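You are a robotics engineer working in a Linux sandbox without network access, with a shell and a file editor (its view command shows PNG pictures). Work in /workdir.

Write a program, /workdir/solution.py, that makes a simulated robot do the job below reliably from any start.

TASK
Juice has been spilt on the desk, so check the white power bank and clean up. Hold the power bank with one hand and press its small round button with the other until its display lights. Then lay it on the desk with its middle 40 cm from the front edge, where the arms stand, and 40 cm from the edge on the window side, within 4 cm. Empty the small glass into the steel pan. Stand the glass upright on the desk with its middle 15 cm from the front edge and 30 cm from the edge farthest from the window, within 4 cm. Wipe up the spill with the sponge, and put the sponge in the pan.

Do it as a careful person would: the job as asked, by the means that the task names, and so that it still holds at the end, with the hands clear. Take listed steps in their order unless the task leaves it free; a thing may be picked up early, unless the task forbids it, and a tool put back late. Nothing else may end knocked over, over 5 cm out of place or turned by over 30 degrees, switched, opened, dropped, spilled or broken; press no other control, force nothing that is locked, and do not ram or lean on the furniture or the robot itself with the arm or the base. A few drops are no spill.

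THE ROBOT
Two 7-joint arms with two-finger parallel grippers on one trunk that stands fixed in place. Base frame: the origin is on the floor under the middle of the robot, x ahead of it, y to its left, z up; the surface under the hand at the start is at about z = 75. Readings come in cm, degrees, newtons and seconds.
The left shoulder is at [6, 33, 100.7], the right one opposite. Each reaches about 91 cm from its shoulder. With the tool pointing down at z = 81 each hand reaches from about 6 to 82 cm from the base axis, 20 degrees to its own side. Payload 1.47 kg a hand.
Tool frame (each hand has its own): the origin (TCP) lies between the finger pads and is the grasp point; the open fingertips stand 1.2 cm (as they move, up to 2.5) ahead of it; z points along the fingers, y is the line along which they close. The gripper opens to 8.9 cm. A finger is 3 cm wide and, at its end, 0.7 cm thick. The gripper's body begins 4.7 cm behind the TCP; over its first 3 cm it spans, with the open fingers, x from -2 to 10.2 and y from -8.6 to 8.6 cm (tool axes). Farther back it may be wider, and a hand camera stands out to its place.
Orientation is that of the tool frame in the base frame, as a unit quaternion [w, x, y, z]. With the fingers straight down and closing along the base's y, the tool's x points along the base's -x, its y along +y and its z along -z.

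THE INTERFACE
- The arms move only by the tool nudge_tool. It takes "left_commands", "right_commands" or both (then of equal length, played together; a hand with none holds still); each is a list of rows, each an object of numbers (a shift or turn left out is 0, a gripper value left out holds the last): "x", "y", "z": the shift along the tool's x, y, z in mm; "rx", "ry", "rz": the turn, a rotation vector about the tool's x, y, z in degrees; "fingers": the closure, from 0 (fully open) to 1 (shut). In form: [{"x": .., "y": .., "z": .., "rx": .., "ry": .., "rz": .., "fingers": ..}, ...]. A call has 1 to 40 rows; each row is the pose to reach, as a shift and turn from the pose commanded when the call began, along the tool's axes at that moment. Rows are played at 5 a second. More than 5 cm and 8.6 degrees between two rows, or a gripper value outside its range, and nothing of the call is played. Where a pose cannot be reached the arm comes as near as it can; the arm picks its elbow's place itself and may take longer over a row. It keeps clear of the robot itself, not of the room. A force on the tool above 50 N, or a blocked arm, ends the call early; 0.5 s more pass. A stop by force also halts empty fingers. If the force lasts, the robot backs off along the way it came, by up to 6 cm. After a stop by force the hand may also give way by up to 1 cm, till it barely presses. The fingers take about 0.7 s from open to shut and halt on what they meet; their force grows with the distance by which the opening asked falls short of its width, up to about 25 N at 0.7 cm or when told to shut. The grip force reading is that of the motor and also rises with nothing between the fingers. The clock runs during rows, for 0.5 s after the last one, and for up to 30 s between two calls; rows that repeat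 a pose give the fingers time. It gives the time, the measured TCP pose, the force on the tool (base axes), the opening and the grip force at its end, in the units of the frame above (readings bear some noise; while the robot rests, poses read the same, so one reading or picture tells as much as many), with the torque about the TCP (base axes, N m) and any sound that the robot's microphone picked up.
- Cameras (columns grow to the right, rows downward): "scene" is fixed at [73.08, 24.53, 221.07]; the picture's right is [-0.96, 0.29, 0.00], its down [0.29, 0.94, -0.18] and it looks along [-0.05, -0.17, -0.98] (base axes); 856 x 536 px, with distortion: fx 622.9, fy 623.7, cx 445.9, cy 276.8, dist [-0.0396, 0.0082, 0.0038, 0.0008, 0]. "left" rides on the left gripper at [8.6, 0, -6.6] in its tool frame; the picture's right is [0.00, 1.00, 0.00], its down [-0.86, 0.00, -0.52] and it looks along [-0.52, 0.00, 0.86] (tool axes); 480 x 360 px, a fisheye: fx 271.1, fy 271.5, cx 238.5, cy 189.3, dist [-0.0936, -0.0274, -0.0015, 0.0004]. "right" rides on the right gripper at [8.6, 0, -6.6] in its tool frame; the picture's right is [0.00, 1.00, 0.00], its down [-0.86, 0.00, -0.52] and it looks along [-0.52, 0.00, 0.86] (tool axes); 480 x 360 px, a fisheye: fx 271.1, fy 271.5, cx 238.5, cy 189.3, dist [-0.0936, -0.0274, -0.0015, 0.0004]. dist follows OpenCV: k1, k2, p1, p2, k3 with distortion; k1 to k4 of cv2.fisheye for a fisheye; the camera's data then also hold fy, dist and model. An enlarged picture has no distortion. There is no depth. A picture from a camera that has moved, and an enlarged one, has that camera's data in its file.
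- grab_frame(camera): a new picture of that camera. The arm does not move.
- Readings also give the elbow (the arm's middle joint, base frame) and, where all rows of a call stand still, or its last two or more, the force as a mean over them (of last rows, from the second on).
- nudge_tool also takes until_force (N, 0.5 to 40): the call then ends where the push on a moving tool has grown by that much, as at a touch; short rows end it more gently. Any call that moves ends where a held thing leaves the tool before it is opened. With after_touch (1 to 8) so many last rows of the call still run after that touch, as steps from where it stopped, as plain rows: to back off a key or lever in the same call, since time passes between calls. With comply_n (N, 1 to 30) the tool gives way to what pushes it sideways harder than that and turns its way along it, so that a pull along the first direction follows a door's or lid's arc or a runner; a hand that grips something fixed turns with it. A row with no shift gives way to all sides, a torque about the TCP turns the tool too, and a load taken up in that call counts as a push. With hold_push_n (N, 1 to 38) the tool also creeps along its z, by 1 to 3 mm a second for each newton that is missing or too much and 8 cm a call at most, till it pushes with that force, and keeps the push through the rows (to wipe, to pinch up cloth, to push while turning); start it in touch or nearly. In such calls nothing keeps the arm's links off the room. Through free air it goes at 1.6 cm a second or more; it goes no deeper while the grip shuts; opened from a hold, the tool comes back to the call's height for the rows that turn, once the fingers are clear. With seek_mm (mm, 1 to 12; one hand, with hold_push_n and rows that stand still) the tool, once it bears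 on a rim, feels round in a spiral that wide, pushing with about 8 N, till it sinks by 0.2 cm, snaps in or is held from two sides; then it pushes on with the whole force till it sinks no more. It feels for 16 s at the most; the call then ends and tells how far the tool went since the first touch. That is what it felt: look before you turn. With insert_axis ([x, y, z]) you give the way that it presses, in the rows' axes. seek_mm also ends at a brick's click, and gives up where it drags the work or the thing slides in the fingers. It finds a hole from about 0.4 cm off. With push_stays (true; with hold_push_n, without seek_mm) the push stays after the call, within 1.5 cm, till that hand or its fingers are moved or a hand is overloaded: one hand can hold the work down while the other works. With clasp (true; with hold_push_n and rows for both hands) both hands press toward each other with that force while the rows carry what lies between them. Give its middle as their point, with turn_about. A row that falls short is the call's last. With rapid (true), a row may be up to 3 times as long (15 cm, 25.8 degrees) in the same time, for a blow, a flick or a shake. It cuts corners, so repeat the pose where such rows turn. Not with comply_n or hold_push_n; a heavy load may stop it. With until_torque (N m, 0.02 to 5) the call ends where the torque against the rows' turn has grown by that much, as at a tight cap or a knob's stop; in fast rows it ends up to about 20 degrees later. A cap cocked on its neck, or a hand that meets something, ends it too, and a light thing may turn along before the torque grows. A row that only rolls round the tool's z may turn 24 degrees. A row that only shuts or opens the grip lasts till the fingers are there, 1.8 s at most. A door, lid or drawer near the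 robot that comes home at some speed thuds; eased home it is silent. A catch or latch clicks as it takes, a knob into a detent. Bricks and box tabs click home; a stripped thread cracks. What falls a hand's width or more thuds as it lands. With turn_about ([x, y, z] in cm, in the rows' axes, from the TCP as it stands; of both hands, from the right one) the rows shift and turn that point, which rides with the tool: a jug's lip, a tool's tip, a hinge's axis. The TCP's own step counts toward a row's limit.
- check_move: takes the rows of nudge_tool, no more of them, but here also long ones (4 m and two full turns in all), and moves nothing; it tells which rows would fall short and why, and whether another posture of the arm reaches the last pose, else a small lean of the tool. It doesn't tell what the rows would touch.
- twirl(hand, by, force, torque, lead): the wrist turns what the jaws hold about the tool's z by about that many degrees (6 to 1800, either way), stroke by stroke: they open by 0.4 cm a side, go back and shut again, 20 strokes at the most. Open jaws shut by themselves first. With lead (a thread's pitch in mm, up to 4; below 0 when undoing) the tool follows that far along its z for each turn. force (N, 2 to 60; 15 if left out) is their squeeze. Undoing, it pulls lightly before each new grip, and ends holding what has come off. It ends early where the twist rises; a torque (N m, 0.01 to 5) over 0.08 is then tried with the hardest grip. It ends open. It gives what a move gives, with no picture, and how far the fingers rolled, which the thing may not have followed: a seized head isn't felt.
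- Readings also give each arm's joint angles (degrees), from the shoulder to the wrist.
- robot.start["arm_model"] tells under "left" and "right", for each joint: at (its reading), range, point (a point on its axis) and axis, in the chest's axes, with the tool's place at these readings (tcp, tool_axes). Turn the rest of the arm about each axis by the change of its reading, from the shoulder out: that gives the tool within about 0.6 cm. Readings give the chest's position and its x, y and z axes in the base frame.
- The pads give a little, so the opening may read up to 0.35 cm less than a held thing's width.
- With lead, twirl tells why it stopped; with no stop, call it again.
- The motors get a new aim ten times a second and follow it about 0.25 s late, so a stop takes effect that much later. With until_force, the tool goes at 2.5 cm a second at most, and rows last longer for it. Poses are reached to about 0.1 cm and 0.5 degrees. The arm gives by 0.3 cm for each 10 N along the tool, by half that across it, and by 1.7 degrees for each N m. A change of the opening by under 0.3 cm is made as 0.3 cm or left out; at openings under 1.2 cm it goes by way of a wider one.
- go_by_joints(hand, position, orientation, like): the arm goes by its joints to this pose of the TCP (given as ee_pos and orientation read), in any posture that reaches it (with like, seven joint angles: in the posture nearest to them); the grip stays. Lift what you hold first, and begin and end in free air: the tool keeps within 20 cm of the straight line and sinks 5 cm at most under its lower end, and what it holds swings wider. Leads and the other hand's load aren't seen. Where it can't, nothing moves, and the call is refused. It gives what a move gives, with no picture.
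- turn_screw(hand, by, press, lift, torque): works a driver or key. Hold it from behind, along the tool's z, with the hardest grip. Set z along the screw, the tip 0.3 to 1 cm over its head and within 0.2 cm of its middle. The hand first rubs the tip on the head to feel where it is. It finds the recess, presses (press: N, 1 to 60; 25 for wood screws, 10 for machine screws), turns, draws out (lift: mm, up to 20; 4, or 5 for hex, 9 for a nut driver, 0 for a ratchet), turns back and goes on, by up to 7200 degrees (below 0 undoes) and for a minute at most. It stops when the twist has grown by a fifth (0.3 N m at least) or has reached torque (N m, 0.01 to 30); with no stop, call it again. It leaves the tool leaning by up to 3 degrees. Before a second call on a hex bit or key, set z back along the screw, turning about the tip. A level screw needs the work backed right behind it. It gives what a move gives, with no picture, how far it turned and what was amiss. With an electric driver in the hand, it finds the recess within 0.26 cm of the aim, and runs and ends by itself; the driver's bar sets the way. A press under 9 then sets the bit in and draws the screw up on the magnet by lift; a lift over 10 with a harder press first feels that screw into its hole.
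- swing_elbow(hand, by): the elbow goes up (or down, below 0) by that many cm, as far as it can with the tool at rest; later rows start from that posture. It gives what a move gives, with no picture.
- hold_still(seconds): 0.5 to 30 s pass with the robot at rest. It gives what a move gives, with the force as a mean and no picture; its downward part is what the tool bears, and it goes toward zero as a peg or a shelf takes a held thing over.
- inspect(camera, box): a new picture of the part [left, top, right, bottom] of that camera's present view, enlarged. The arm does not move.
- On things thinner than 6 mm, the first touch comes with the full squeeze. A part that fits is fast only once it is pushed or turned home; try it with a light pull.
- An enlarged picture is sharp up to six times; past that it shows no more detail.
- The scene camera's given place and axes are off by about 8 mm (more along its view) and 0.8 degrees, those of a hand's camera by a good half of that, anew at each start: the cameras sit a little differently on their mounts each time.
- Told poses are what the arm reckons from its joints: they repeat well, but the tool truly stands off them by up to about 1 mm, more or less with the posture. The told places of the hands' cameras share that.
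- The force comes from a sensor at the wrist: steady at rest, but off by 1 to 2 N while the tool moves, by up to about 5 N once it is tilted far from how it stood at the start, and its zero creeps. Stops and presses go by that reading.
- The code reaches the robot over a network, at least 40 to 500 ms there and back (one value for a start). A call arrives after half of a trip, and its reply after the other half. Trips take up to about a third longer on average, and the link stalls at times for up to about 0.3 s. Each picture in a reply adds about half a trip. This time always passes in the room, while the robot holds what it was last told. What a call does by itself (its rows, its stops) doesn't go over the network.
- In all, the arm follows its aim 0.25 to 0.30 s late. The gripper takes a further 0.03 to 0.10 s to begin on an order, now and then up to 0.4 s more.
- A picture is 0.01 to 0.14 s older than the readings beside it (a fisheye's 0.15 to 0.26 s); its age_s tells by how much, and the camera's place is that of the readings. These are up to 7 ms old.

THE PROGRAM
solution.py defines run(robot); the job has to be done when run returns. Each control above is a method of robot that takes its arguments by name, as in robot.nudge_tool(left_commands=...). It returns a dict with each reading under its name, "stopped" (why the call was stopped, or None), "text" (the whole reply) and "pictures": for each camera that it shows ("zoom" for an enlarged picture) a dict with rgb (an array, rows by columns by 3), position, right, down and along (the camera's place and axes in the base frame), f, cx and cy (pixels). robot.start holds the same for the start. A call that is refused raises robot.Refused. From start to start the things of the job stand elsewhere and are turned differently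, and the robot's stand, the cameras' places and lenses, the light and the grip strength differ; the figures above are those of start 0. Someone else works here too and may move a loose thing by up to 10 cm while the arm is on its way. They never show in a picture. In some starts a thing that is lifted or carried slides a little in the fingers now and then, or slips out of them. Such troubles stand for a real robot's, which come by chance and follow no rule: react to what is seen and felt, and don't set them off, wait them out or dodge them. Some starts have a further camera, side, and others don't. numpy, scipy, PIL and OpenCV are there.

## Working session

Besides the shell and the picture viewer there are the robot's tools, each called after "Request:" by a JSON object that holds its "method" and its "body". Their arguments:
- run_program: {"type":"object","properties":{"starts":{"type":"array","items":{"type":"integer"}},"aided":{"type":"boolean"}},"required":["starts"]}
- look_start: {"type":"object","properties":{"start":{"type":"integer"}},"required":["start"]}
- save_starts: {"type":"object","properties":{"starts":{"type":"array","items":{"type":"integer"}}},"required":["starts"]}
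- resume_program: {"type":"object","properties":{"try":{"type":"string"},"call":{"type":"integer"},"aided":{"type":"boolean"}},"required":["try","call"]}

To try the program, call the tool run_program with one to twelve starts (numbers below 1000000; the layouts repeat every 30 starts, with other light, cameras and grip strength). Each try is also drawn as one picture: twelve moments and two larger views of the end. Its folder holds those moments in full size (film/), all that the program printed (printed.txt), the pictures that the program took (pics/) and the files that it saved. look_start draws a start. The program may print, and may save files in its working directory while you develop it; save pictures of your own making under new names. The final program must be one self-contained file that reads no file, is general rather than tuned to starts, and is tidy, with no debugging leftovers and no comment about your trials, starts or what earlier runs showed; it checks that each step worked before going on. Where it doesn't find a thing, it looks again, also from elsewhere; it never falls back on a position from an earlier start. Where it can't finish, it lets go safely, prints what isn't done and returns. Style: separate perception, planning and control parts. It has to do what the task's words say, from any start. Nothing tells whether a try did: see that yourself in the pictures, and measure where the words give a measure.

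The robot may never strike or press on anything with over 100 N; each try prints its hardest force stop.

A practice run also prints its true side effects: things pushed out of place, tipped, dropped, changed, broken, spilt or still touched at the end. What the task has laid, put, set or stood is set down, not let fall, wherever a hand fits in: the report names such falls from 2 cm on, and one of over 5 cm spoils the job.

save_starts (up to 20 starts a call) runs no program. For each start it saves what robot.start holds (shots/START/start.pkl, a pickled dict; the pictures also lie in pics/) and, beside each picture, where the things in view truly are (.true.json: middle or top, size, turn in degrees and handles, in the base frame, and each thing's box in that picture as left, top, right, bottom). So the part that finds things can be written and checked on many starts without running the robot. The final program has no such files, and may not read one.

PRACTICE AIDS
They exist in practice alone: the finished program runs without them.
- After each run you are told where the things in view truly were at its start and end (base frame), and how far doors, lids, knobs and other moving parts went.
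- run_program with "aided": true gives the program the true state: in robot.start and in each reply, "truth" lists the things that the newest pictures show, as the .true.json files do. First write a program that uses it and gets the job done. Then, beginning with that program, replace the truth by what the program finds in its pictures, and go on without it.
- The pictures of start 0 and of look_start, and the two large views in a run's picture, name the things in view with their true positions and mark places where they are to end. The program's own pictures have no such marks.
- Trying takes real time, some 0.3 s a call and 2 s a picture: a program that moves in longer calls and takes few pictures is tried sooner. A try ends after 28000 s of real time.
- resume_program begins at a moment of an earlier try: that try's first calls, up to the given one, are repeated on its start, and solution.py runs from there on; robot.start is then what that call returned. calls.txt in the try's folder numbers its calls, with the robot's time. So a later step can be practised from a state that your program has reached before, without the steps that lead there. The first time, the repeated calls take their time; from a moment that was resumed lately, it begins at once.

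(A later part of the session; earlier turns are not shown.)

View /tmp/a.png

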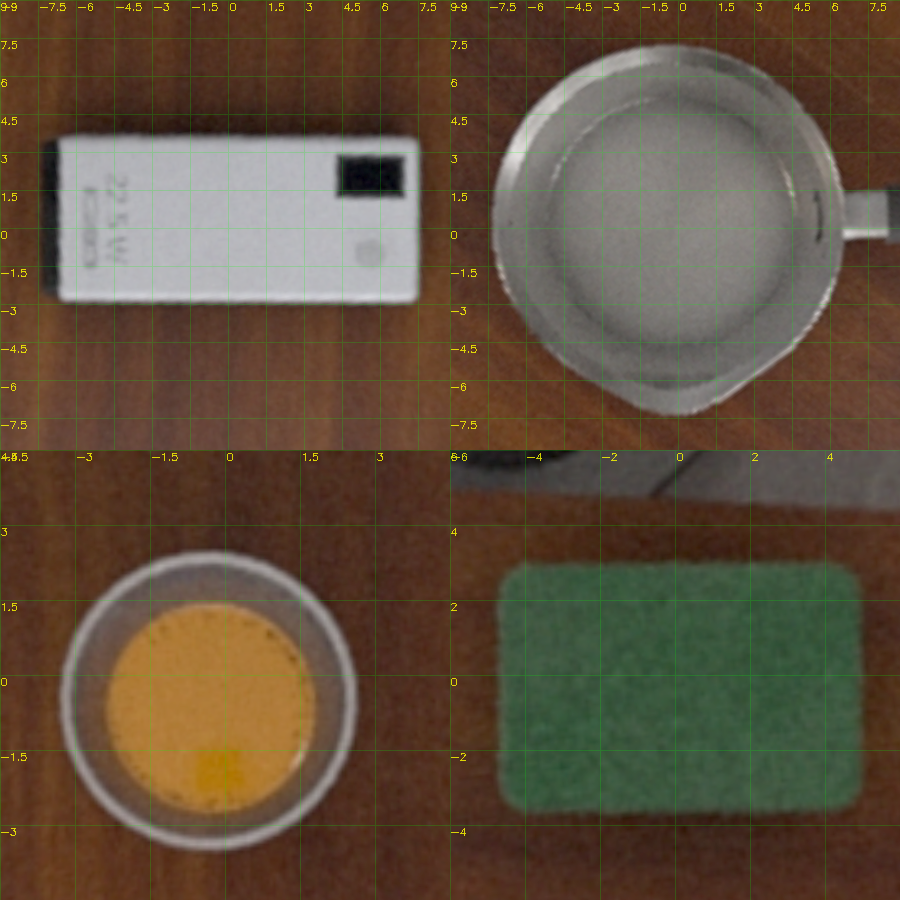

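```bash
cd /workdir/dev; ls -la . src; wc -l src/*.py *.py; cat src/a_base.py
```

```text
.:
total 100
drwxr-xr-x 3 agent agent 4096 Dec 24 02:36 .
drwxr-xr-x 7 agent agent 4096 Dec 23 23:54 ..
-rw-r--r-- 1 agent agent 2431 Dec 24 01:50 aided_eyes.py
-rw-r--r-- 1 agent agent 1984 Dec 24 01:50 devlog.py
-rw-r--r-- 1 agent agent 1166 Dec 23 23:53 e1.py
-rw-r--r-- 1 agent agent 1875 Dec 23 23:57 e2.py
-rw-r--r-- 1 agent agent 2496 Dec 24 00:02 e3.py
-rw-r--r-- 1 agent agent 2952 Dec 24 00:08 e4.py
-rw-r--r-- 1 agent agent 1587 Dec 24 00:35 e5.py
-rw-r--r-- 1 agent agent 1382 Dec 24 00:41 e6.py
-rw-r--r-- 1 agent agent  631 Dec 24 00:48 e7.py
-rw-r--r-- 1 agent agent 1932 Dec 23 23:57 kin0.py
-rw-r--r-- 1 agent agent 4019 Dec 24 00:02 lib0.py
-rw-r--r-- 1 agent agent  590 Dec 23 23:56 mont.py
-rw-r--r-- 1 agent agent 1568 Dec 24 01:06 mountT.npy
-rw-r--r-- 1 agent agent 5171 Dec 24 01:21 plantest.py
-rw-r--r-- 1 agent agent  921 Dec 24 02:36 sheet.py
drwxr-xr-x 2 agent agent 4096 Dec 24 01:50 src
-rw-r--r-- 1 agent agent  727 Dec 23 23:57 t1.py
-rw-r--r-- 1 agent agent  380 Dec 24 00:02 t2.py
-rw-r--r-- 1 agent agent 2207 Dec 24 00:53 t3.py
-rw-r--r-- 1 agent agent 2282 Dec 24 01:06 t4.py
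-rw-r--r-- 1 agent agent 1032 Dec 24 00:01 util.py

src:
total 76
drwxr-xr-x 2 agent agent  4096 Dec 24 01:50 .
drwxr-xr-x 3 agent agent  4096 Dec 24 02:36 ..
-rw-r--r-- 1 agent agent 14181 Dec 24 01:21 a_base.py
-rw-r--r-- 1 agent agent 22124 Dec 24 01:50 c_plan.py
-rw-r--r-- 1 agent agent  4772 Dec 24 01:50 d_ctrl.py
-rw-r--r-- 1 agent agent 17736 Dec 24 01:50 e_job.py
  314 src/a_base.py
  393 src/c_plan.py
  106 src/d_ctrl.py
  384 src/e_job.py
   42 aided_eyes.py
   33 devlog.py
   26 e1.py
   43 e2.py
   43 e3.py
   44 e4.py
   29 e5.py
   23 e6.py
   11 e7.py
   33 kin0.py
   82 lib0.py
   10 mont.py
   76 plantest.py
   12 sheet.py
    9 t1.py
    9 t2.py
   36 t3.py
   34 t4.py
   15 util.py
 1807 total
"""Checks the power bank, empties the glass into the pan and wipes up the spill.

The parts: what is known of the things and the robot, perception (pictures to places),
planning (places to rehearsed routes), control (routes to robot calls) and the job.
Lengths are in cm, angles in degrees and forces in N; only postures are in radians.
"""
from collections import namedtuple
from itertools import islice, product

import cv2
import numpy as np
from scipy.optimize import minimize
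from scipy.spatial.transform import Rotation

# ======================================================================================
# The task, the things and the robot
# ======================================================================================

HANDS = ("left", "right")
DESK_Z = 75.0
BANK_GOAL = (40.0, 40.0)        # from the front edge, from the edge on the window side
GLASS_GOAL = (15.0, 30.0)       # from the front edge, from the edge far from the window

# A thing's frame lies in the middle of its foot. Its x points to the bank's button end,
# along the sponge's long side or along the pan's handle.
BANK_SIZE = (15.3, 6.6, 2.4)
BUTTON = np.array([5.65, -1.35, BANK_SIZE[2]])
DISPLAY = np.array([5.5, 1.3, BANK_SIZE[2]])
SPONGE_SIZE = (9.0, 6.2, 3.2)
GLASS_RADIUS, GLASS_FOOT, GLASS_HEIGHT = 2.9, 2.2, 7.2
PAN_RADIUS, PAN_HEIGHT, PAN_FLOOR = 6.6, 7.1, 0.4

# Things as obstacles: rounded upright prisms (x, half length, half width, radius, height).
PRISMS = {
    "bank": [(0.0, 7.0, 2.7, 0.6, BANK_SIZE[2])],
    "sponge": [(0.0, 4.1, 2.7, 0.4, SPONGE_SIZE[2])],
    "glass": [(0.0, 0.0, 0.0, GLASS_RADIUS, GLASS_HEIGHT)],
    "pan": [(0.0, 0.0, 0.0, PAN_RADIUS + 0.3, PAN_HEIGHT), (10.0, 2.0, 0.0, 1.3, 8.2),
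            (17.0, 4.0, 0.0, 1.4, 9.8)],
    "spill": [(0.0, 0.0, 0.0, 4.0, 0.3)],
}
# Things as loads: spheres (x, y, z, radius).
LOADS = {
    "bank": [(x, y, 1.2, 1.4) for x in (-6.4, -3.2, 0.0, 3.2, 6.4) for y in (-2.0, 2.0)],
    "sponge": [(x, y, 1.6, 1.7) for x in (-3.0, 0.0, 3.0) for y in (-1.6, 1.6)],
    "glass": [(0.0, 0.0, 2.0, 2.6), (0.0, 0.0, 5.2, 3.1)],
}

FULL_GAP = 8.89
CAMERA_AT = np.array([8.65, 0.0, -6.61])        # a hand's camera, in the tool frame
CAMERA_SLANT = 31.0                             # between its view and the fingers
HAND_SPHERES = [
    (0.0, -2.8, -7.2, 2.5), (0.0, 0.0, -7.2, 2.5), (0.0, 2.8, -7.2, 2.5),
    (0.0, -2.0, -11.5, 3.6), (0.0, 2.0, -11.5, 3.6), (-3.8, 0.0, -10.2, 2.2),
    (9.2, 0.0, -8.4, 2.2), (6.0, 0.0, -11.0, 1.6),
    (0.0, 0.0, -16.5, 4.2), (0.0, -4.3, -16.5, 1.5), (0.0, 0.0, -21.0, 4.0),
]

Hold = namedtuple("Hold", "name grip")          # grip: the tool's pose in the thing's frame


class Setback(Exception):
    """A step did not work out and has to be begun anew."""


# ======================================================================================
# Geometry and the model of the scene
# ======================================================================================

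UP = np.array([0.0, 0.0, 1.0])


def heading(angle):
    """The level unit vector of that azimuth."""
    return np.array([np.cos(np.radians(angle)), np.sin(np.radians(angle)), 0.0])


def azimuth(vector):
    return float(np.degrees(np.arctan2(vector[1], vector[0])))


def wrap(angle, period=360.0):
    return (angle + period / 2) % period - period / 2


def frame(position, axes):
    pose = np.eye(4)
    pose[:3, :3], pose[:3, 3] = axes, position
    return pose


def level_frame(xy, yaw, height=0.0):
    """The frame of a level thing that high above the desk."""
    return frame([xy[0], xy[1], DESK_Z + height],
                 np.column_stack([heading(yaw), heading(yaw + 90), UP]))


def hand_axes(camera_side, tilt=0.0, roll=0.0):
    """Tool axes, from fingers down: tilt swings them toward the camera's side."""
    down = np.column_stack([heading(camera_side), heading(camera_side - 90), -UP])
    return down @ Rotation.from_euler("YZ", [tilt, roll], degrees=True).as_matrix()


def shifted(pose, shift):
    return frame(pose[:3, 3] + shift, pose[:3, :3])


def transform(pose, points):
    return np.asarray(points, float) @ pose[:3, :3].T + pose[:3, 3]


def turn_between(first, second):
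    """The rotation vector from one pose to another, in the first one's axes."""
    return Rotation.from_matrix(first[:3, :3].T @ second[:3, :3]).as_rotvec(degrees=True)


def blend(first, second, shares):
    shares = np.asarray(shares, float)[:, None]
    turns = Rotation.from_rotvec(shares * turn_between(first, second), degrees=True)
    poses = np.tile(np.eye(4), (len(shares), 1, 1))
    poses[:, :3, :3] = first[:3, :3] @ turns.as_matrix()
    poses[:, :3, 3] = first[:3, 3] + shares * (second[:3, 3] - first[:3, 3])
    return poses


def densify(keys, step, turn):
    """Poses along the key poses, from the first to the last, at most that far apart."""
    poses = [keys[0]]
    for first, second in zip(keys, keys[1:]):
        size = max(np.linalg.norm(second[:3, 3] - first[:3, 3]) / step,
                   np.linalg.norm(turn_between(first, second)) / turn)
        count = int(np.ceil(size - 1e-6))
        if count:
            poses.extend(blend(first, second, np.arange(1, count + 1) / count))
    return poses


def fingertip(gap):
    """How far the fingertips stand ahead of the TCP."""
    return float(np.interp(gap, [0.0, 4.5, 6.6, FULL_GAP], [2.45, 2.2, 1.85, 1.25]))


def finger_spheres(gap):
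    tip, pad = fingertip(gap), gap / 2
    knuckle = np.interp(gap, [0.0, 5.7, FULL_GAP], [3.6, 6.2, 7.1])
    one = [(-1.0, pad + 0.35, tip - 0.5, 0.5), (1.0, pad + 0.35, tip - 0.5, 0.5),
           (-0.7, pad + 0.7, tip - 2.4, 0.85), (0.7, pad + 0.7, tip - 2.4, 0.85),
           (0.0, pad + 1.0, tip - 4.4, 1.2), (0.0, pad + 2.5, tip - 6.1, 1.0),
           (0.0, knuckle, -6.4, 1.5)]
    return one + [(x, -y, z, radius) for x, y, z, radius in one]


class Thing:
    """Where something lies on the desk."""

    def __init__(self, xy, yaw=0.0):
        self.xy, self.yaw = np.array(xy[:2], float), float(yaw)

    @property
    def frame(self):
        return level_frame(self.xy, self.yaw)

    def distance(self, xy):
        return float(np.linalg.norm(self.xy - xy[:2]))


class Desk:
    """The edges of the desk top, along the desk's own axes, which are turned by yaw."""

    def __init__(self, front, window, far, yaw=0.0):
        self.front, self.window, self.far, self.yaw = front, window, far, yaw
        self.axes = np.array([heading(yaw)[:2], heading(yaw + 90)[:2]])

    def inset(self, points):
        """How far points lie inside the front edge and inside the nearer side edge."""
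        own = points[..., :2] @ self.axes.T
        return own[..., 0] - self.front, np.minimum(own[..., 1] - self.window,
                                                    self.far - own[..., 1])

    def goal(self, name):
        if name == "bank":
            return np.array([self.front + BANK_GOAL[0], self.window + BANK_GOAL[1]]) @ self.axes
        return np.array([self.front + GLASS_GOAL[0], self.far - GLASS_GOAL[1]]) @ self.axes


class Scene:
    """All that has been found out about the desk and what is on it."""

    def __init__(self):
        self.desk = None
        self.things = {}
        self.clutter = None
        self.held = dict.fromkeys(HANDS)

    def lying(self):
        in_hand = [hold.name for hold in self.held.values() if hold]
        return {name: thing for name, thing in self.things.items() if name not in in_hand}


class ArmModel:
    """Kinematics and rough shape of one arm; it works on many postures at once."""

    FOREARM = 34.25

    def __init__(self, start, hand):
        model = start["arm_model"][hand]
        chest, origin = np.array(start["chest axes"]), np.array(start["chest position"])
        self.at, self.limits = np.radians(model["at"]), np.radians(model["range"])
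        self.points = np.array(model["point"]) @ chest + origin
        self.axes = np.array(model["axis"]) @ chest
        self.axes /= np.linalg.norm(self.axes, axis=1, keepdims=True)
        self.tcp = np.array(model["tcp"]) @ chest + origin
        self.tool_axes = Rotation.from_matrix((np.array(model["tool_axes"]) @ chest).T).as_matrix()
        self.skew = np.array([np.cross(np.eye(3), axis) for axis in self.axes])
        self.shoulder = self.points[0]
        bent = np.zeros((60, 7))
        bent[:, 3] = np.linspace(*self.limits[3], len(bent))
        spans = np.linalg.norm(self.forward(bent)[1][:, 5] - self.shoulder, axis=1)
        self.limits[3, 0] = bent[spans.argmax(), 3]     # the elbow is not to be overstretched

    def forward(self, postures):
        """Tool poses, and a point on each joint's axis with its direction."""
        angles = (np.atleast_2d(postures) - self.at)[..., None, None]
        count = len(angles)
        turn, shift = np.tile(np.eye(3), (count, 1, 1)), np.zeros((count, 3))
        points, axes = np.zeros((2, count, 7, 3))
        for joint, skew in enumerate(self.skew):
            points[:, joint] = turn @ self.points[joint] + shift
            axes[:, joint] = turn @ self.axes[joint]
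            turn = turn @ (np.eye(3) + np.sin(angles[:, joint]) * skew
                           + (1 - np.cos(angles[:, joint])) * (skew @ skew))
            shift = points[:, joint] - turn @ self.points[joint]
        tools = np.tile(np.eye(4), (count, 1, 1))
        tools[:, :3, :3], tools[:, :3, 3] = turn @ self.tool_axes, turn @ self.tcp + shift
        return tools, points, axes

    def elbow_out(self, points):
        """How far the elbow stands aside of the upright plane through shoulder and wrist."""
        aside = np.cross(UP, points[:, 5] - self.shoulder)
        aside /= np.linalg.norm(aside, axis=1, keepdims=True) + 1e-9
        return ((points[:, 3] - self.shoulder) * aside).sum(1), aside

    def solve(self, targets, postures, steps, elbow=None):
        """Moves toward the targets by least joint motion, as the robot does, or else with
        the elbow that far out. Gives the postures and their miss before the last step."""
        for _ in range(steps):
            tools, points, axes = self.forward(postures)
            turns = Rotation.from_matrix(targets[:, :3, :3] @ tools[:, :3, :3].transpose(0, 2, 1))
            error = np.hstack([(targets[:, :3, 3] - tools[:, :3, 3]) / 20, turns.as_rotvec()])
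            miss = 20 * np.linalg.norm(error, axis=1)
            effects = np.concatenate([np.cross(axes, tools[:, None, :3, 3] - points) / 20, axes], 2)
            if elbow is not None:
                out, aside = self.elbow_out(points)
                swing = np.cross(axes, points[:, 3:4] - points) @ aside[..., None]
                swing[:, 3:] = 0
                effects = np.concatenate([effects, swing / 60], 2)
                error = np.column_stack([error, np.clip(elbow - out, -5, 5) / 60])
            square = effects.transpose(0, 2, 1) @ effects + 2e-3 * np.eye(error.shape[1])
            step = (effects @ np.linalg.solve(square, error[..., None]))[..., 0]
            step /= np.maximum(1.0, np.abs(step).max(1, keepdims=True) / 0.35)
            postures = np.clip(postures + step, self.limits[:, 0], self.limits[:, 1])
        return postures, miss

    def postures_for(self, targets):
        """Postures by target, bend of the wrist (either way) and side of the elbow."""
        bends, elbows = np.radians([70.0, -45.0]), np.array([0.0, -9.0, 9.0, -17.0, 17.0])
        targets = targets.repeat(len(bends), axis=0)
        wrists = targets[:, :3, 3] - 25 * targets[:, :3, 2] - self.shoulder
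        seeds = np.zeros((len(targets), 7))
        seeds[:, 0] = np.arctan2(wrists[:, 1], wrists[:, 0]) * self.axes[0, 2]
        seeds[:, 3], seeds[:, 5] = np.radians(110.0), np.resize(bends, len(seeds))
        tools, _, axes = self.forward(seeds)
        have, want = tools[:, :3, 1], targets[:, :3, 1]
        seeds[:, 6] = np.arctan2((np.cross(have, want) * axes[:, 6]).sum(1), (have * want).sum(1))
        seeds = self.solve(targets, seeds, 14, elbow=0.0)[0].repeat(len(elbows), axis=0)
        targets = targets.repeat(len(elbows), axis=0)
        seeds = self.solve(targets, seeds, 9, elbow=np.resize(elbows, len(seeds)))[0]
        return self.solve(targets, seeds, 4)[0].reshape(-1, len(bends), len(elbows), 7)

    def elbow_raised(self, posture):
        target = self.forward(posture)[0]
        return self.solve(target, self.solve(target, posture[None], 16, elbow=0.0)[0], 3)[0][0]

    def spheres(self, postures, gap, hold=None):
        """Centres and radii of spheres that cover each part, for each posture."""
        tools, points, axes = self.forward(postures)
        shoulder, upper, elbow, wrist = (points[:, joint] for joint in (0, 2, 3, 5))
        along = axes[:, 4] * np.sign((axes[:, 4] * (wrist - elbow)).sum(1, keepdims=True))
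        root, hinge, side = wrist - self.FOREARM * along, axes[:, 3], axes[:, 5]
        links = {
            "upper arm": [(shoulder, 7.0), (0.67 * shoulder + 0.33 * upper, 6.5),
                          (0.33 * shoulder + 0.67 * upper, 6.0), (elbow + 5 * hinge, 5.5),
                          (elbow - 5 * hinge, 5.5), (root, 5.0), (root + 8 * along, 5.0)],
            "forearm": [(root + 15 * along, 4.8), (root + 24 * along + 2.5 * side, 4.5),
                        (root + 24 * along - 2.5 * side, 4.5)],
            "wrist": [(wrist, 4.5), (wrist + 5 * side, 4.2), (wrist - 5 * side, 4.2),
                      (tools[:, :3, 3] - 26 * tools[:, :3, 2], 4.2)],
        }
        parts = {name: (np.stack([centre for centre, _ in link], 1),
                        np.array([radius for _, radius in link])) for name, link in links.items()}
        riding = {"hand": np.array(HAND_SPHERES), "fingers": np.array(finger_spheres(gap))}
        if hold:
            riding["load"] = np.array(LOADS[hold.name])
            riding["load"][:, :3] = transform(np.linalg.inv(hold.grip), riding["load"][:, :3])
        for name, own in riding.items():
            centres = own[:, :3] @ tools[:, :3, :3].transpose(0, 2, 1) + tools[:, None, :3, 3]
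            parts[name] = (centres, own[:, 3])
        return parts


def other(hand):
    return HANDS[1 - HANDS.index(hand)]
```

```bash
cd /workdir/dev; cat src/c_plan.py
```

```text
# ======================================================================================
# Planning: grips and manoeuvres are proposed, rehearsed with the whole arm and ranked
# ======================================================================================

# The options of a manoeuvre have their own key tool poses. They share the fingers' opening
# and what may be touched. A route is a feasible option with its first and last posture;
# that of a carry also has the key poses that lead up to it, after a swing of the elbow or not.
Option = namedtuple("Option", "cost keys note", defaults=(None,))
Manoeuvre = namedtuple("Manoeuvre", "options gap touches", defaults=(FULL_GAP, ()))
Route = namedtuple("Route", "cost keys note start end swing lead", defaults=((),))

HOVER = 9.0             # above a grasp, where the hand looks once more
LIFT = 4.0              # above the desk, where carrying begins and ends
WALL_GAP = 4.5          # beyond the desk's side edges there may be a wall
PRESS_HOVER = 6.0
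SPONGE_GAP = 4.2
STOW_GAP = 6.8          # lets the sponge go while the fingers are inside the pan


def make_grip(back, height, camera_side, tilt):
    return frame([-back, 0.0, height], hand_axes(camera_side, tilt))


def pressing_grips():
    """(cost, grip) across the bank, the hand leaning away from the button."""
    return [(0.0, make_grip(2.0, 2.75, 0.0, 54.0)), (0.3, make_grip(2.0, 2.7, 180.0, -28.0)),
            (0.6, make_grip(2.5, 2.75, 0.0, 46.0)), (1.0, make_grip(2.5, 2.65, 180.0, -20.0))]


def pouring_grips():
    """(cost, grip) round the glass, from behind and above so that the mouth stays free."""
    return [((58 - tilt) / 8, make_grip(0.4, 4.95, 0.0, tilt)) for tilt in (58.0, 50.0, 42.0)]


def plain_grips(name):
    """(cost, grip) just to move a thing. Slanted grips reach farther."""
    if name == "glass":
        return pouring_grips() + [(3.0, make_grip(0.0, 5.2, 0.0, 20.0))]
    if name == "bank":
        return [(abs(tilt) / 40, make_grip(0.0, 2.7 if tilt else 2.4, side, tilt))
                for side in (0.0, 180.0) for tilt in (0.0, -20.0, 20.0, 35.0, 50.0)]
    return [(tilt / 30, level_frame([0.0, 0.0], side, -DESK_Z) @ make_grip(back, 3.3, 0.0, tilt))
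            for side in (0.0, 180.0)
            for tilt, back in ((0.0, 0.0), (18.0, 0.4), (35.0, 1.0), (50.0, 1.6))]


def prism_distance(flat, above):
    return np.where((flat > 0) & (above > 0), np.hypot(flat, above), np.maximum(flat, above))


def sphere_gap(part, obstacle):
    """The least distance between two sets of spheres, for each posture."""
    (centres, radii), (others, other_radii) = part, obstacle
    squares = ((centres ** 2).sum(-1)[:, :, None] + (others ** 2).sum(-1)[:, None]
               - 2 * centres @ others.transpose(0, 2, 1))
    return (np.sqrt(np.maximum(squares, 0)) - radii[:, None] - other_radii).min((1, 2))


def first(routes, what):
    for route in routes:
        return route
    raise Setback(f"found no way to {what}")


class Planner:
    """Finds routes for one arm while the other one stands still."""

    BATCH = 24
    ROOM_WANTED = {"upper arm": 6.0, "forearm": 5.0, "wrist": 4.5, "hand": 3.0, "fingers": 2.0,
                   "load": 2.5}

    def __init__(self, body, scene):
        self.body, self.scene = body, scene

    # ---- clearance ------------------------------------------------------------------

    def _from_things(self, points, touches):
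        """Distance to the things on the desk. If the pan's floor may be touched, only its
        wall and handle count."""
        distance = np.full(points.shape[:-1], np.inf)
        for name, thing in self.scene.lying().items():
            if name in touches:
                continue
            own = (points - thing.frame[:3, 3]) @ thing.frame[:3, :3]
            for x, length, width, radius, height in PRISMS[name]:
                along, across = np.abs(own[..., 0] - x) - length, np.abs(own[..., 1]) - width
                flat = prism_distance(along, across) - radius
                if name == "pan" and x == 0 and "pan floor" in touches:
                    flat, height = np.abs(flat + 0.3), height - 0.6
                distance = np.minimum(distance, prism_distance(flat, own[..., 2] - height))
        return distance

    def _room(self, hand, postures, gap, touches, hold, beside):
        """For each part and posture: the room to firm things, and to low clutter."""
        scene, models = self.scene, self.body.models
        parts = models[hand].spheres(postures, gap, hold)
        its_hold = scene.held[other(hand)]
        partner = models[other(hand)].spheres(
            self.body.posture(other(hand)) if beside is None else beside,
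            self.body.gap(other(hand)), its_hold if its_hold and its_hold.name not in touches else None)
        partner = (np.concatenate([centres for centres, _ in partner.values()], 1),
                   np.concatenate([radii for _, radii in partner.values()]))
        firm, soft = {}, {}
        for name, (centres, radii) in parts.items():
            spared = ("spill",) if name != "load" else ("pan",) * ("pan floor" in touches)
            distance = self._from_things(centres, touches + spared)
            if name not in ("fingers", "load"):
                distance = np.minimum(distance, centres[..., 2] - DESK_Z + 0.5)
            if scene.desk:
                distance = np.minimum(distance, scene.desk.inset(centres)[1] + WALL_GAP)
            low = np.full_like(distance, np.inf)
            if scene.clutter:
                low, tall = scene.clutter.distances(centres)
                distance = np.minimum(distance, tall)
            if name != "upper arm":
                for model in models.values():
                    off = centres - model.shoulder
                    column = prism_distance(np.hypot(off[..., 0], off[..., 1]) - 7.0, off[..., 2])
                    distance = np.minimum(distance, column)
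            firm[name] = np.minimum((distance - radii).min(1), sphere_gap(parts[name], partner))
            if name in ("hand", "fingers", "load"):
                for link in ("upper arm", "forearm"):
                    firm[name] = np.minimum(firm[name], sphere_gap(parts[name], parts[link]) + 1)
            soft[name] = (low - radii).min(1)
        return firm, soft

    def _risk(self, hand, tracks, gap, touches=(), hold=None, beside=None, underway=True):
        """A cost for each run of postures; it is infinite where something is hit. An arm
        that is under way may leave a tight place."""
        count, length = tracks.shape[:2]
        firm, soft = self._room(hand, tracks.reshape(-1, 7), gap, touches, hold, beside)
        risk = np.zeros(count)
        for name, room in firm.items():
            wanted, room = self.ROOM_WANTED[name], room.reshape(count, length)
            needed = np.minimum(0.15 * wanted, room[:, 0] - 0.05 if underway else np.inf)
            blocked = (room.min(1) < needed) | (room[:, -1] < 0)
            risk += np.where(blocked, np.inf, 6 * np.maximum(0, 1 - room.min(1) / wanted) ** 2)
            risk += 0.6 * np.maximum(0, 1.5 - soft[name].reshape(count, length).min(1))
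        limits = self.body.models[hand].limits
        spare = np.degrees(np.minimum(tracks - limits[:, 0], limits[:, 1] - tracks).min(2))
        cramped = spare.min(1) < np.minimum(7.0, spare[:, 0] - 0.5 if underway else np.inf)
        return risk + np.where(cramped, np.inf, 3 * np.maximum(0, 1 - spare.min(1) / 30) ** 2)

    # ---- rehearsal ------------------------------------------------------------------

    def _rehearse(self, hand, manoeuvre, given, hold, beside):
        """The best feasible route for each option and bend of the wrist."""
        model, options = self.body.models[hand], manoeuvre.options
        paths = [densify(option.keys, 3.5, 10.0) for option in options]
        length = max(map(len, paths))
        paths = np.array([path + path[-1:] * (length - len(path)) for path in paths])
        if given is None:
            starts = model.postures_for(paths[:, 0])
            costs = 0.25 * np.abs(starts - self.body.posture(hand)).max(-1)
        else:
            starts = np.tile([given, model.elbow_raised(given)], (len(options), 1, 1, 1))
            costs = np.tile([0.0, 0.7], (len(options), 1, 1))
        owner, bend, variant = np.indices(costs.shape).reshape(3, -1)
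        alive, tracks = np.arange(len(owner)), np.zeros((len(owner), length, 7))
        postures = starts.reshape(-1, 7)
        for index in range(length):
            postures, miss = model.solve(paths[owner[alive], index], postures, 3)
            tracks[alive, index] = postures
            alive, postures = alive[miss < 0.25], postures[miss < 0.25]
            if not len(alive):
                return []
        tracks = tracks[alive]
        haste = np.abs(np.diff(tracks, axis=1, prepend=tracks[:, :1])).max((1, 2))
        elbows = sum(model.elbow_out(model.forward(tracks[:, end])[1])[0] ** 2 for end in (0, -1))
        costs = (costs.ravel()[alive] + 8 * np.maximum(0, haste - 0.25) + elbows / 500
                 + self._risk(hand, tracks, manoeuvre.gap, manoeuvre.touches, hold, beside,
                              underway=given is not None))
        routes = {}
        for rank in np.argsort(costs)[:np.isfinite(costs).sum()]:
            index = alive[rank]
            option, swing = options[owner[index]], given is not None and variant[index] > 0
            routes.setdefault((owner[index], bend[index]), Route(
                option.cost + costs[rank], option.keys, option.note, *tracks[rank, [0, -1]], swing))
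        return list(routes.values())

    def routes(self, hand, manoeuvre, hold=None, given=None, beside=None):
        """Feasible routes, about the best first. They begin in any posture or in the given
        one; the other arm stands as it does or in the posture beside."""
        shoulder = self.body.models[hand].shoulder
        options = sorted((option for option in manoeuvre.options if all(
            np.linalg.norm(key[:3, 3] - 22 * key[:3, 2] - shoulder) < 76
            for key in option.keys)), key=lambda option: option.cost)
        found = []
        while options:
            batch, options = manoeuvre._replace(options=options[:self.BATCH]), options[self.BATCH:]
            found += self._rehearse(hand, batch, given, hold, beside)
            found.sort(key=lambda route: route.cost)
            while found and (not options or found[0].cost < options[0].cost + 2.0):
                yield found.pop(0)

    def carries(self, hand, manoeuvre, after=None):
        """Routes that carry the load into the manoeuvre, from where it is now or from where
        it is lifted to after a grasp."""
        here, posture, hold = self.body.pose(hand), self.body.posture(hand), self.scene.held[hand]
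        if after:
            here, hold = shifted(after.keys[-1], LIFT * UP), after.note[0]
            posture = self.body.models[hand].solve(here[None], after.end[None], 4)[0][0]
            manoeuvre = manoeuvre._replace(touches=manoeuvre.touches + (hold.name,))
        workable = self.routes(hand, manoeuvre, hold)
        for _ in range(6):
            options = [Option(route.cost + cost, lead + route.keys, (len(lead), route.note))
                       for route in islice(workable, 12)
                       for cost, lead in self._leads(here, route.keys[0])]
            for route in self.routes(hand, manoeuvre._replace(options=options), hold, posture):
                count, note = route.note
                yield route._replace(lead=route.keys[:count + 1], keys=route.keys[count:], note=note)

    @staticmethod
    def _leads(here, entry):
        """(cost, key poses) up, across and down, at some heights and either way round."""
        half_turns = (0.0, 180.0) if np.linalg.norm(turn_between(here, entry)) > 90 else (0.0,)
        low, high = sorted([here[2, 3], entry[2, 3]])
        for height, half_turn in product({max(high, low + rise) for rise in (0, 4.5, 9)}, half_turns):
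            ends = [shifted(pose, (height - pose[2, 3]) * UP) for pose in (here, entry)]
            middle = blend(*ends, [0.5])[0]
            middle[:3, :3] = level_frame([0, 0], half_turn)[:3, :3] @ middle[:3, :3]
            yield (height - high) / 12 + half_turn / 180, [here, ends[0], middle, ends[1]]

    def pick(self, hand, name, grips, onward):
        """The best grasp after which the manoeuvre onward(hand, grip) can be done, or None."""
        best = None
        for route in islice(self.routes(hand, self.grasp(name, self.scene.things[name], grips)), 10):
            if best and route.cost + 1.5 > best.cost:
                break
            sequel = next(self.carries(hand, onward(hand, route.note[0].grip), after=route), None)
            if sequel and (not best or route.cost + sequel.cost < best.cost):
                best = route._replace(cost=route.cost + sequel.cost)
        return best

    def way(self, hand, goal):
        """Postures by which the empty hand gets to the goal posture, joint by joint."""
        model, start = self.body.models[hand], self.body.posture(hand)
        tools = model.forward(np.array([start, goal]))[0]
        tools[:, 2, 3] = np.maximum(tools[:, 2, 3], DESK_Z + 27)
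        above = model.solve(tools, np.array([start, goal]), 12)[0]
        folded = np.radians([0.0, -35.0, 0.0, 120.0, 0.0, 90.0, 0.0])
        ways = [[], [above[1]], [above[0]], list(above), [folded], [above[0], folded, above[1]]]
        costs = []
        for vias in ways:
            stops = [start] + vias + [goal]
            track = np.concatenate([np.linspace(a, b, 16) for a, b in zip(stops, stops[1:])])
            heights = model.forward(track)[0][:, 2, 3]
            sag = max(0.0, min(heights[0], heights[-1], DESK_Z + 16) - heights.min())
            costs.append(self._risk(hand, track[None], self.body.gap(hand))[0]
                         + 0.4 * len(vias) + 0.5 * sag)
        if not np.isfinite(min(costs)):
            raise Setback(f"the {hand} arm has no free way")
        return ways[int(np.argmin(costs))] + [goal]

    # ---- manoeuvres -----------------------------------------------------------------

    def _bearing(self, hand, xy):
        return azimuth(xy[:2] - self.body.models[hand].shoulder[:2])

    def rest(self, hand):
        below = self.body.models[hand].shoulder * [1, 1, 0] + (DESK_Z + 33) * UP
        return Manoeuvre([Option(abs(turn) / 20, [frame(below + 27 * heading(turn), hand_axes(turn))])
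                          for turn in (0.0, -15.0, 15.0, -30.0, 30.0)])

    def view(self, hand, xy, distance, above_middle=8.0):
        """The camera sees that place so many degrees above the middle of its picture."""
        options = []
        for turn, slant in product((0.0, -25.0, 25.0, -55.0, 55.0), (0.0, 12.0, 24.0, 36.0, 48.0)):
            side = self._bearing(hand, xy) + turn
            axes = hand_axes(side, CAMERA_SLANT - above_middle + slant)
            camera = (np.append(xy, DESK_Z) + distance * np.cos(np.radians(slant)) * UP
                      - distance * np.sin(np.radians(slant)) * heading(side))
            options.append(Option(abs(turn) / 50 + slant / 10, [frame(camera - axes @ CAMERA_AT, axes)]))
        return Manoeuvre(options)

    @staticmethod
    def grasp(name, thing, grips):
        """Straight down round a thing. The note is the hold and how it is turned on it."""
        options = []
        for (cost, grip), turn in product(grips, range(0, 360, 15) if name == "glass" else [0]):
            pose = level_frame(thing.xy, thing.yaw + turn) @ grip
            options.append(Option(cost, [shifted(pose, HOVER * UP), pose], (Hold(name, grip), turn)))
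        return Manoeuvre(options, touches=(name,))

    @staticmethod
    def _lay(grip, spots):
        """Straight down onto the desk, at one of the spots (cost, xy, yaw); it is the note."""
        return Manoeuvre([Option(cost, [level_frame(xy, yaw, height) @ grip for height in (LIFT, 0)],
                                 Thing(xy, yaw)) for cost, xy, yaw in spots])

    def lay_at_goal(self, name, grip):
        misses = [np.zeros(2)] + [2.0 * heading(angle)[:2] for angle in range(0, 360, 60)]
        return self._lay(grip, [(2.5 * np.linalg.norm(miss), self.scene.desk.goal(name) + miss, yaw)
                                for miss, yaw in product(misses, range(0, 360, 15))])

    def lay_aside(self, hand, grip, near):
        """Within easy reach, and else as near to that place as may be."""
        shoulder, spots = self.body.models[hand].shoulder, []
        for reach, angle in product((42.0, 50.0, 58.0), range(-48, 49, 12)):
            xy = (shoulder + reach * heading(angle))[:2]
            if min(self.scene.desk.inset(xy)) > 10:
                spots += [(np.linalg.norm(xy - near[:2]) / 12, xy, angle + turn)
                          for turn in range(0, 360, 45)]
        return self._lay(grip, spots)

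    def present(self, hand, grip):
        """The bank is held above the desk with its button toward the other hand."""
        toward = np.sign(self.body.models[other(hand)].shoulder[1])
        options = []
        for x, y, turn, height in product((40.0, 46.0, 52.0, 58.0), (-2.0, -10.0, -18.0, -26.0),
                                          (50.0, 70.0, 90.0, 115.0), (LIFT, LIFT + 8)):
            cost = abs(x - 48) / 12 + abs(y + 10) / 12 + abs(turn - 80) / 40 + (height - LIFT) / 3
            options.append(Option(cost, [level_frame([x, toward * y], toward * turn, height) @ grip]))
        return Manoeuvre(options, BANK_SIZE[1])

    @staticmethod
    def press_pose(bank, turn, lean):
        """The shut fingers' lowest edge on the button, the hand leaning off the bank's end."""
        axes = bank[:3, :3] @ hand_axes(turn, -lean)
        return frame(transform(bank, BUTTON) - axes @ [1.2, 0.0, fingertip(0.0)], axes)

    def press(self, bank):
        options = []
        for turn, lean in product((0.0, -20.0, 20.0, -45.0, 45.0), (12.0, 20.0)):
            pose = self.press_pose(bank, turn, lean)
            options.append(Option(abs(turn) / 40 + (lean - 12) / 10,
                                  [shifted(pose, PRESS_HOVER * UP), pose], (turn, lean)))
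        return Manoeuvre(options, 0.0, ("bank",))

    @staticmethod
    def _pour_keys(grip, pan, side, roll, short, height):
        """The glass rolls over its lip, which stays above the pan and sinks meanwhile."""
        tilt, in_hand = np.degrees(np.arctan2(grip[2, 0], -grip[2, 2])), np.linalg.inv(grip)
        last_tilt = 108.0 - 0.58 * tilt
        keys = []
        for share in np.linspace(0.0, 1.0, 9):
            axes, probe = (hand_axes(side, tilt + (last_tilt - tilt) * part, roll * part)
                           for part in (share, max(share, 0.1)))
            mouth = probe @ in_hand[:3, 2]
            outward = heading(azimuth(mouth))
            downhill = outward * mouth[2] - UP * (outward @ mouth)
            lip = transform(in_hand, GLASS_HEIGHT * UP) + GLASS_RADIUS * probe.T @ downhill
            above = PAN_HEIGHT + height + 5.0 * (1 - share) ** 1.5
            aim = np.append(pan.xy, DESK_Z + above) - 1.5 * outward - short * heading(side)
            keys.append(frame(aim - axes @ lip, axes))
        return keys

    def pour(self, hand, grip):
        pan, options = self.scene.things["pan"], []
        for turn, roll, short, height in product(range(-90, 91, 15), (-128.0, 128.0), (0.0, 1.8),
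                                                 (5.0, 7.0)):
            side = self._bearing(hand, pan.xy) + turn
            options.append(Option(abs(turn) / 60 + 1.2 * short + 0.5 * (height - 5),
                                  self._pour_keys(grip, pan, side, roll, short, height)))
        return Manoeuvre(options, 2 * GLASS_RADIUS)

    def wipe(self, _hand, grip):
        """To and fro across the spill, the sponge's broad side ahead, in three lanes."""
        spill, options = self.scene.things["spill"], []
        for yaw, (back, forth) in product(range(0, 360, 20), ((7, 7), (7, 3), (3, 7), (4, 4))):
            strokes = [(0.0, 0.0), (0.0, forth), (-1.5, -back), (-1.5, forth), (1.5, -back),
                       (1.5, forth), (0.0, -back), (0.0, 0.0)]
            keys = [level_frame(transform(level_frame(spill.xy, yaw), [x, y, 0.0]), yaw) @ grip
                    for x, y in strokes]
            options.append(Option((14 - back - forth) / 3, [shifted(keys[0], LIFT * UP)] + keys))
        return Manoeuvre(options, SPONGE_GAP, ("spill",))

    def stow(self, hand, grip):
        """The sponge goes down into the pan, as far as the hand fits in."""
        pan, options = self.scene.things["pan"], []
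        own_side, middle = azimuth(grip[:3, 1]) + 90, SPONGE_SIZE[2] / 2 * UP
        for turn, pitch, short, left in product(range(-88, 89, 22), (0.0, -12.0, 10.0, 20.0),
                                                (0.0, 0.7), (0.8, 1.6, 2.8, 4.0)):
            side = self._bearing(hand, pan.xy) + turn
            axes = hand_axes(side, pitch) @ hand_axes(own_side).T
            centre = np.append(pan.xy, DESK_Z + PAN_FLOOR + left) + middle - short * heading(side)
            inside = frame(centre - axes @ middle, axes) @ grip
            options.append(Option(abs(turn) / 90 + abs(pitch) / 12 + short + 0.5 * left ** 2,
                                  [shifted(inside, (PAN_HEIGHT + 3.0 - left) * UP), inside], left))
        return Manoeuvre(options, STOW_GAP, ("spill", "pan floor"))

    def stowing_grips(self, hand):
        """The sponge's grips with which it can be put into the pan, with the cost of that."""
        grips = plain_grips("sponge")
        half, rated = len(grips) // 2, []
        for (cost, grip), (_, reversed_grip) in zip(grips[:half], grips[half:]):
            manoeuvre = self.stow(hand, grip)
            manoeuvre = manoeuvre._replace(touches=manoeuvre.touches + ("sponge",))
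            for route in islice(self.routes(hand, manoeuvre, Hold("sponge", grip)), 1):
                rated += [(cost + route.cost, grip), (cost + route.cost, reversed_grip)]
        return rated
```

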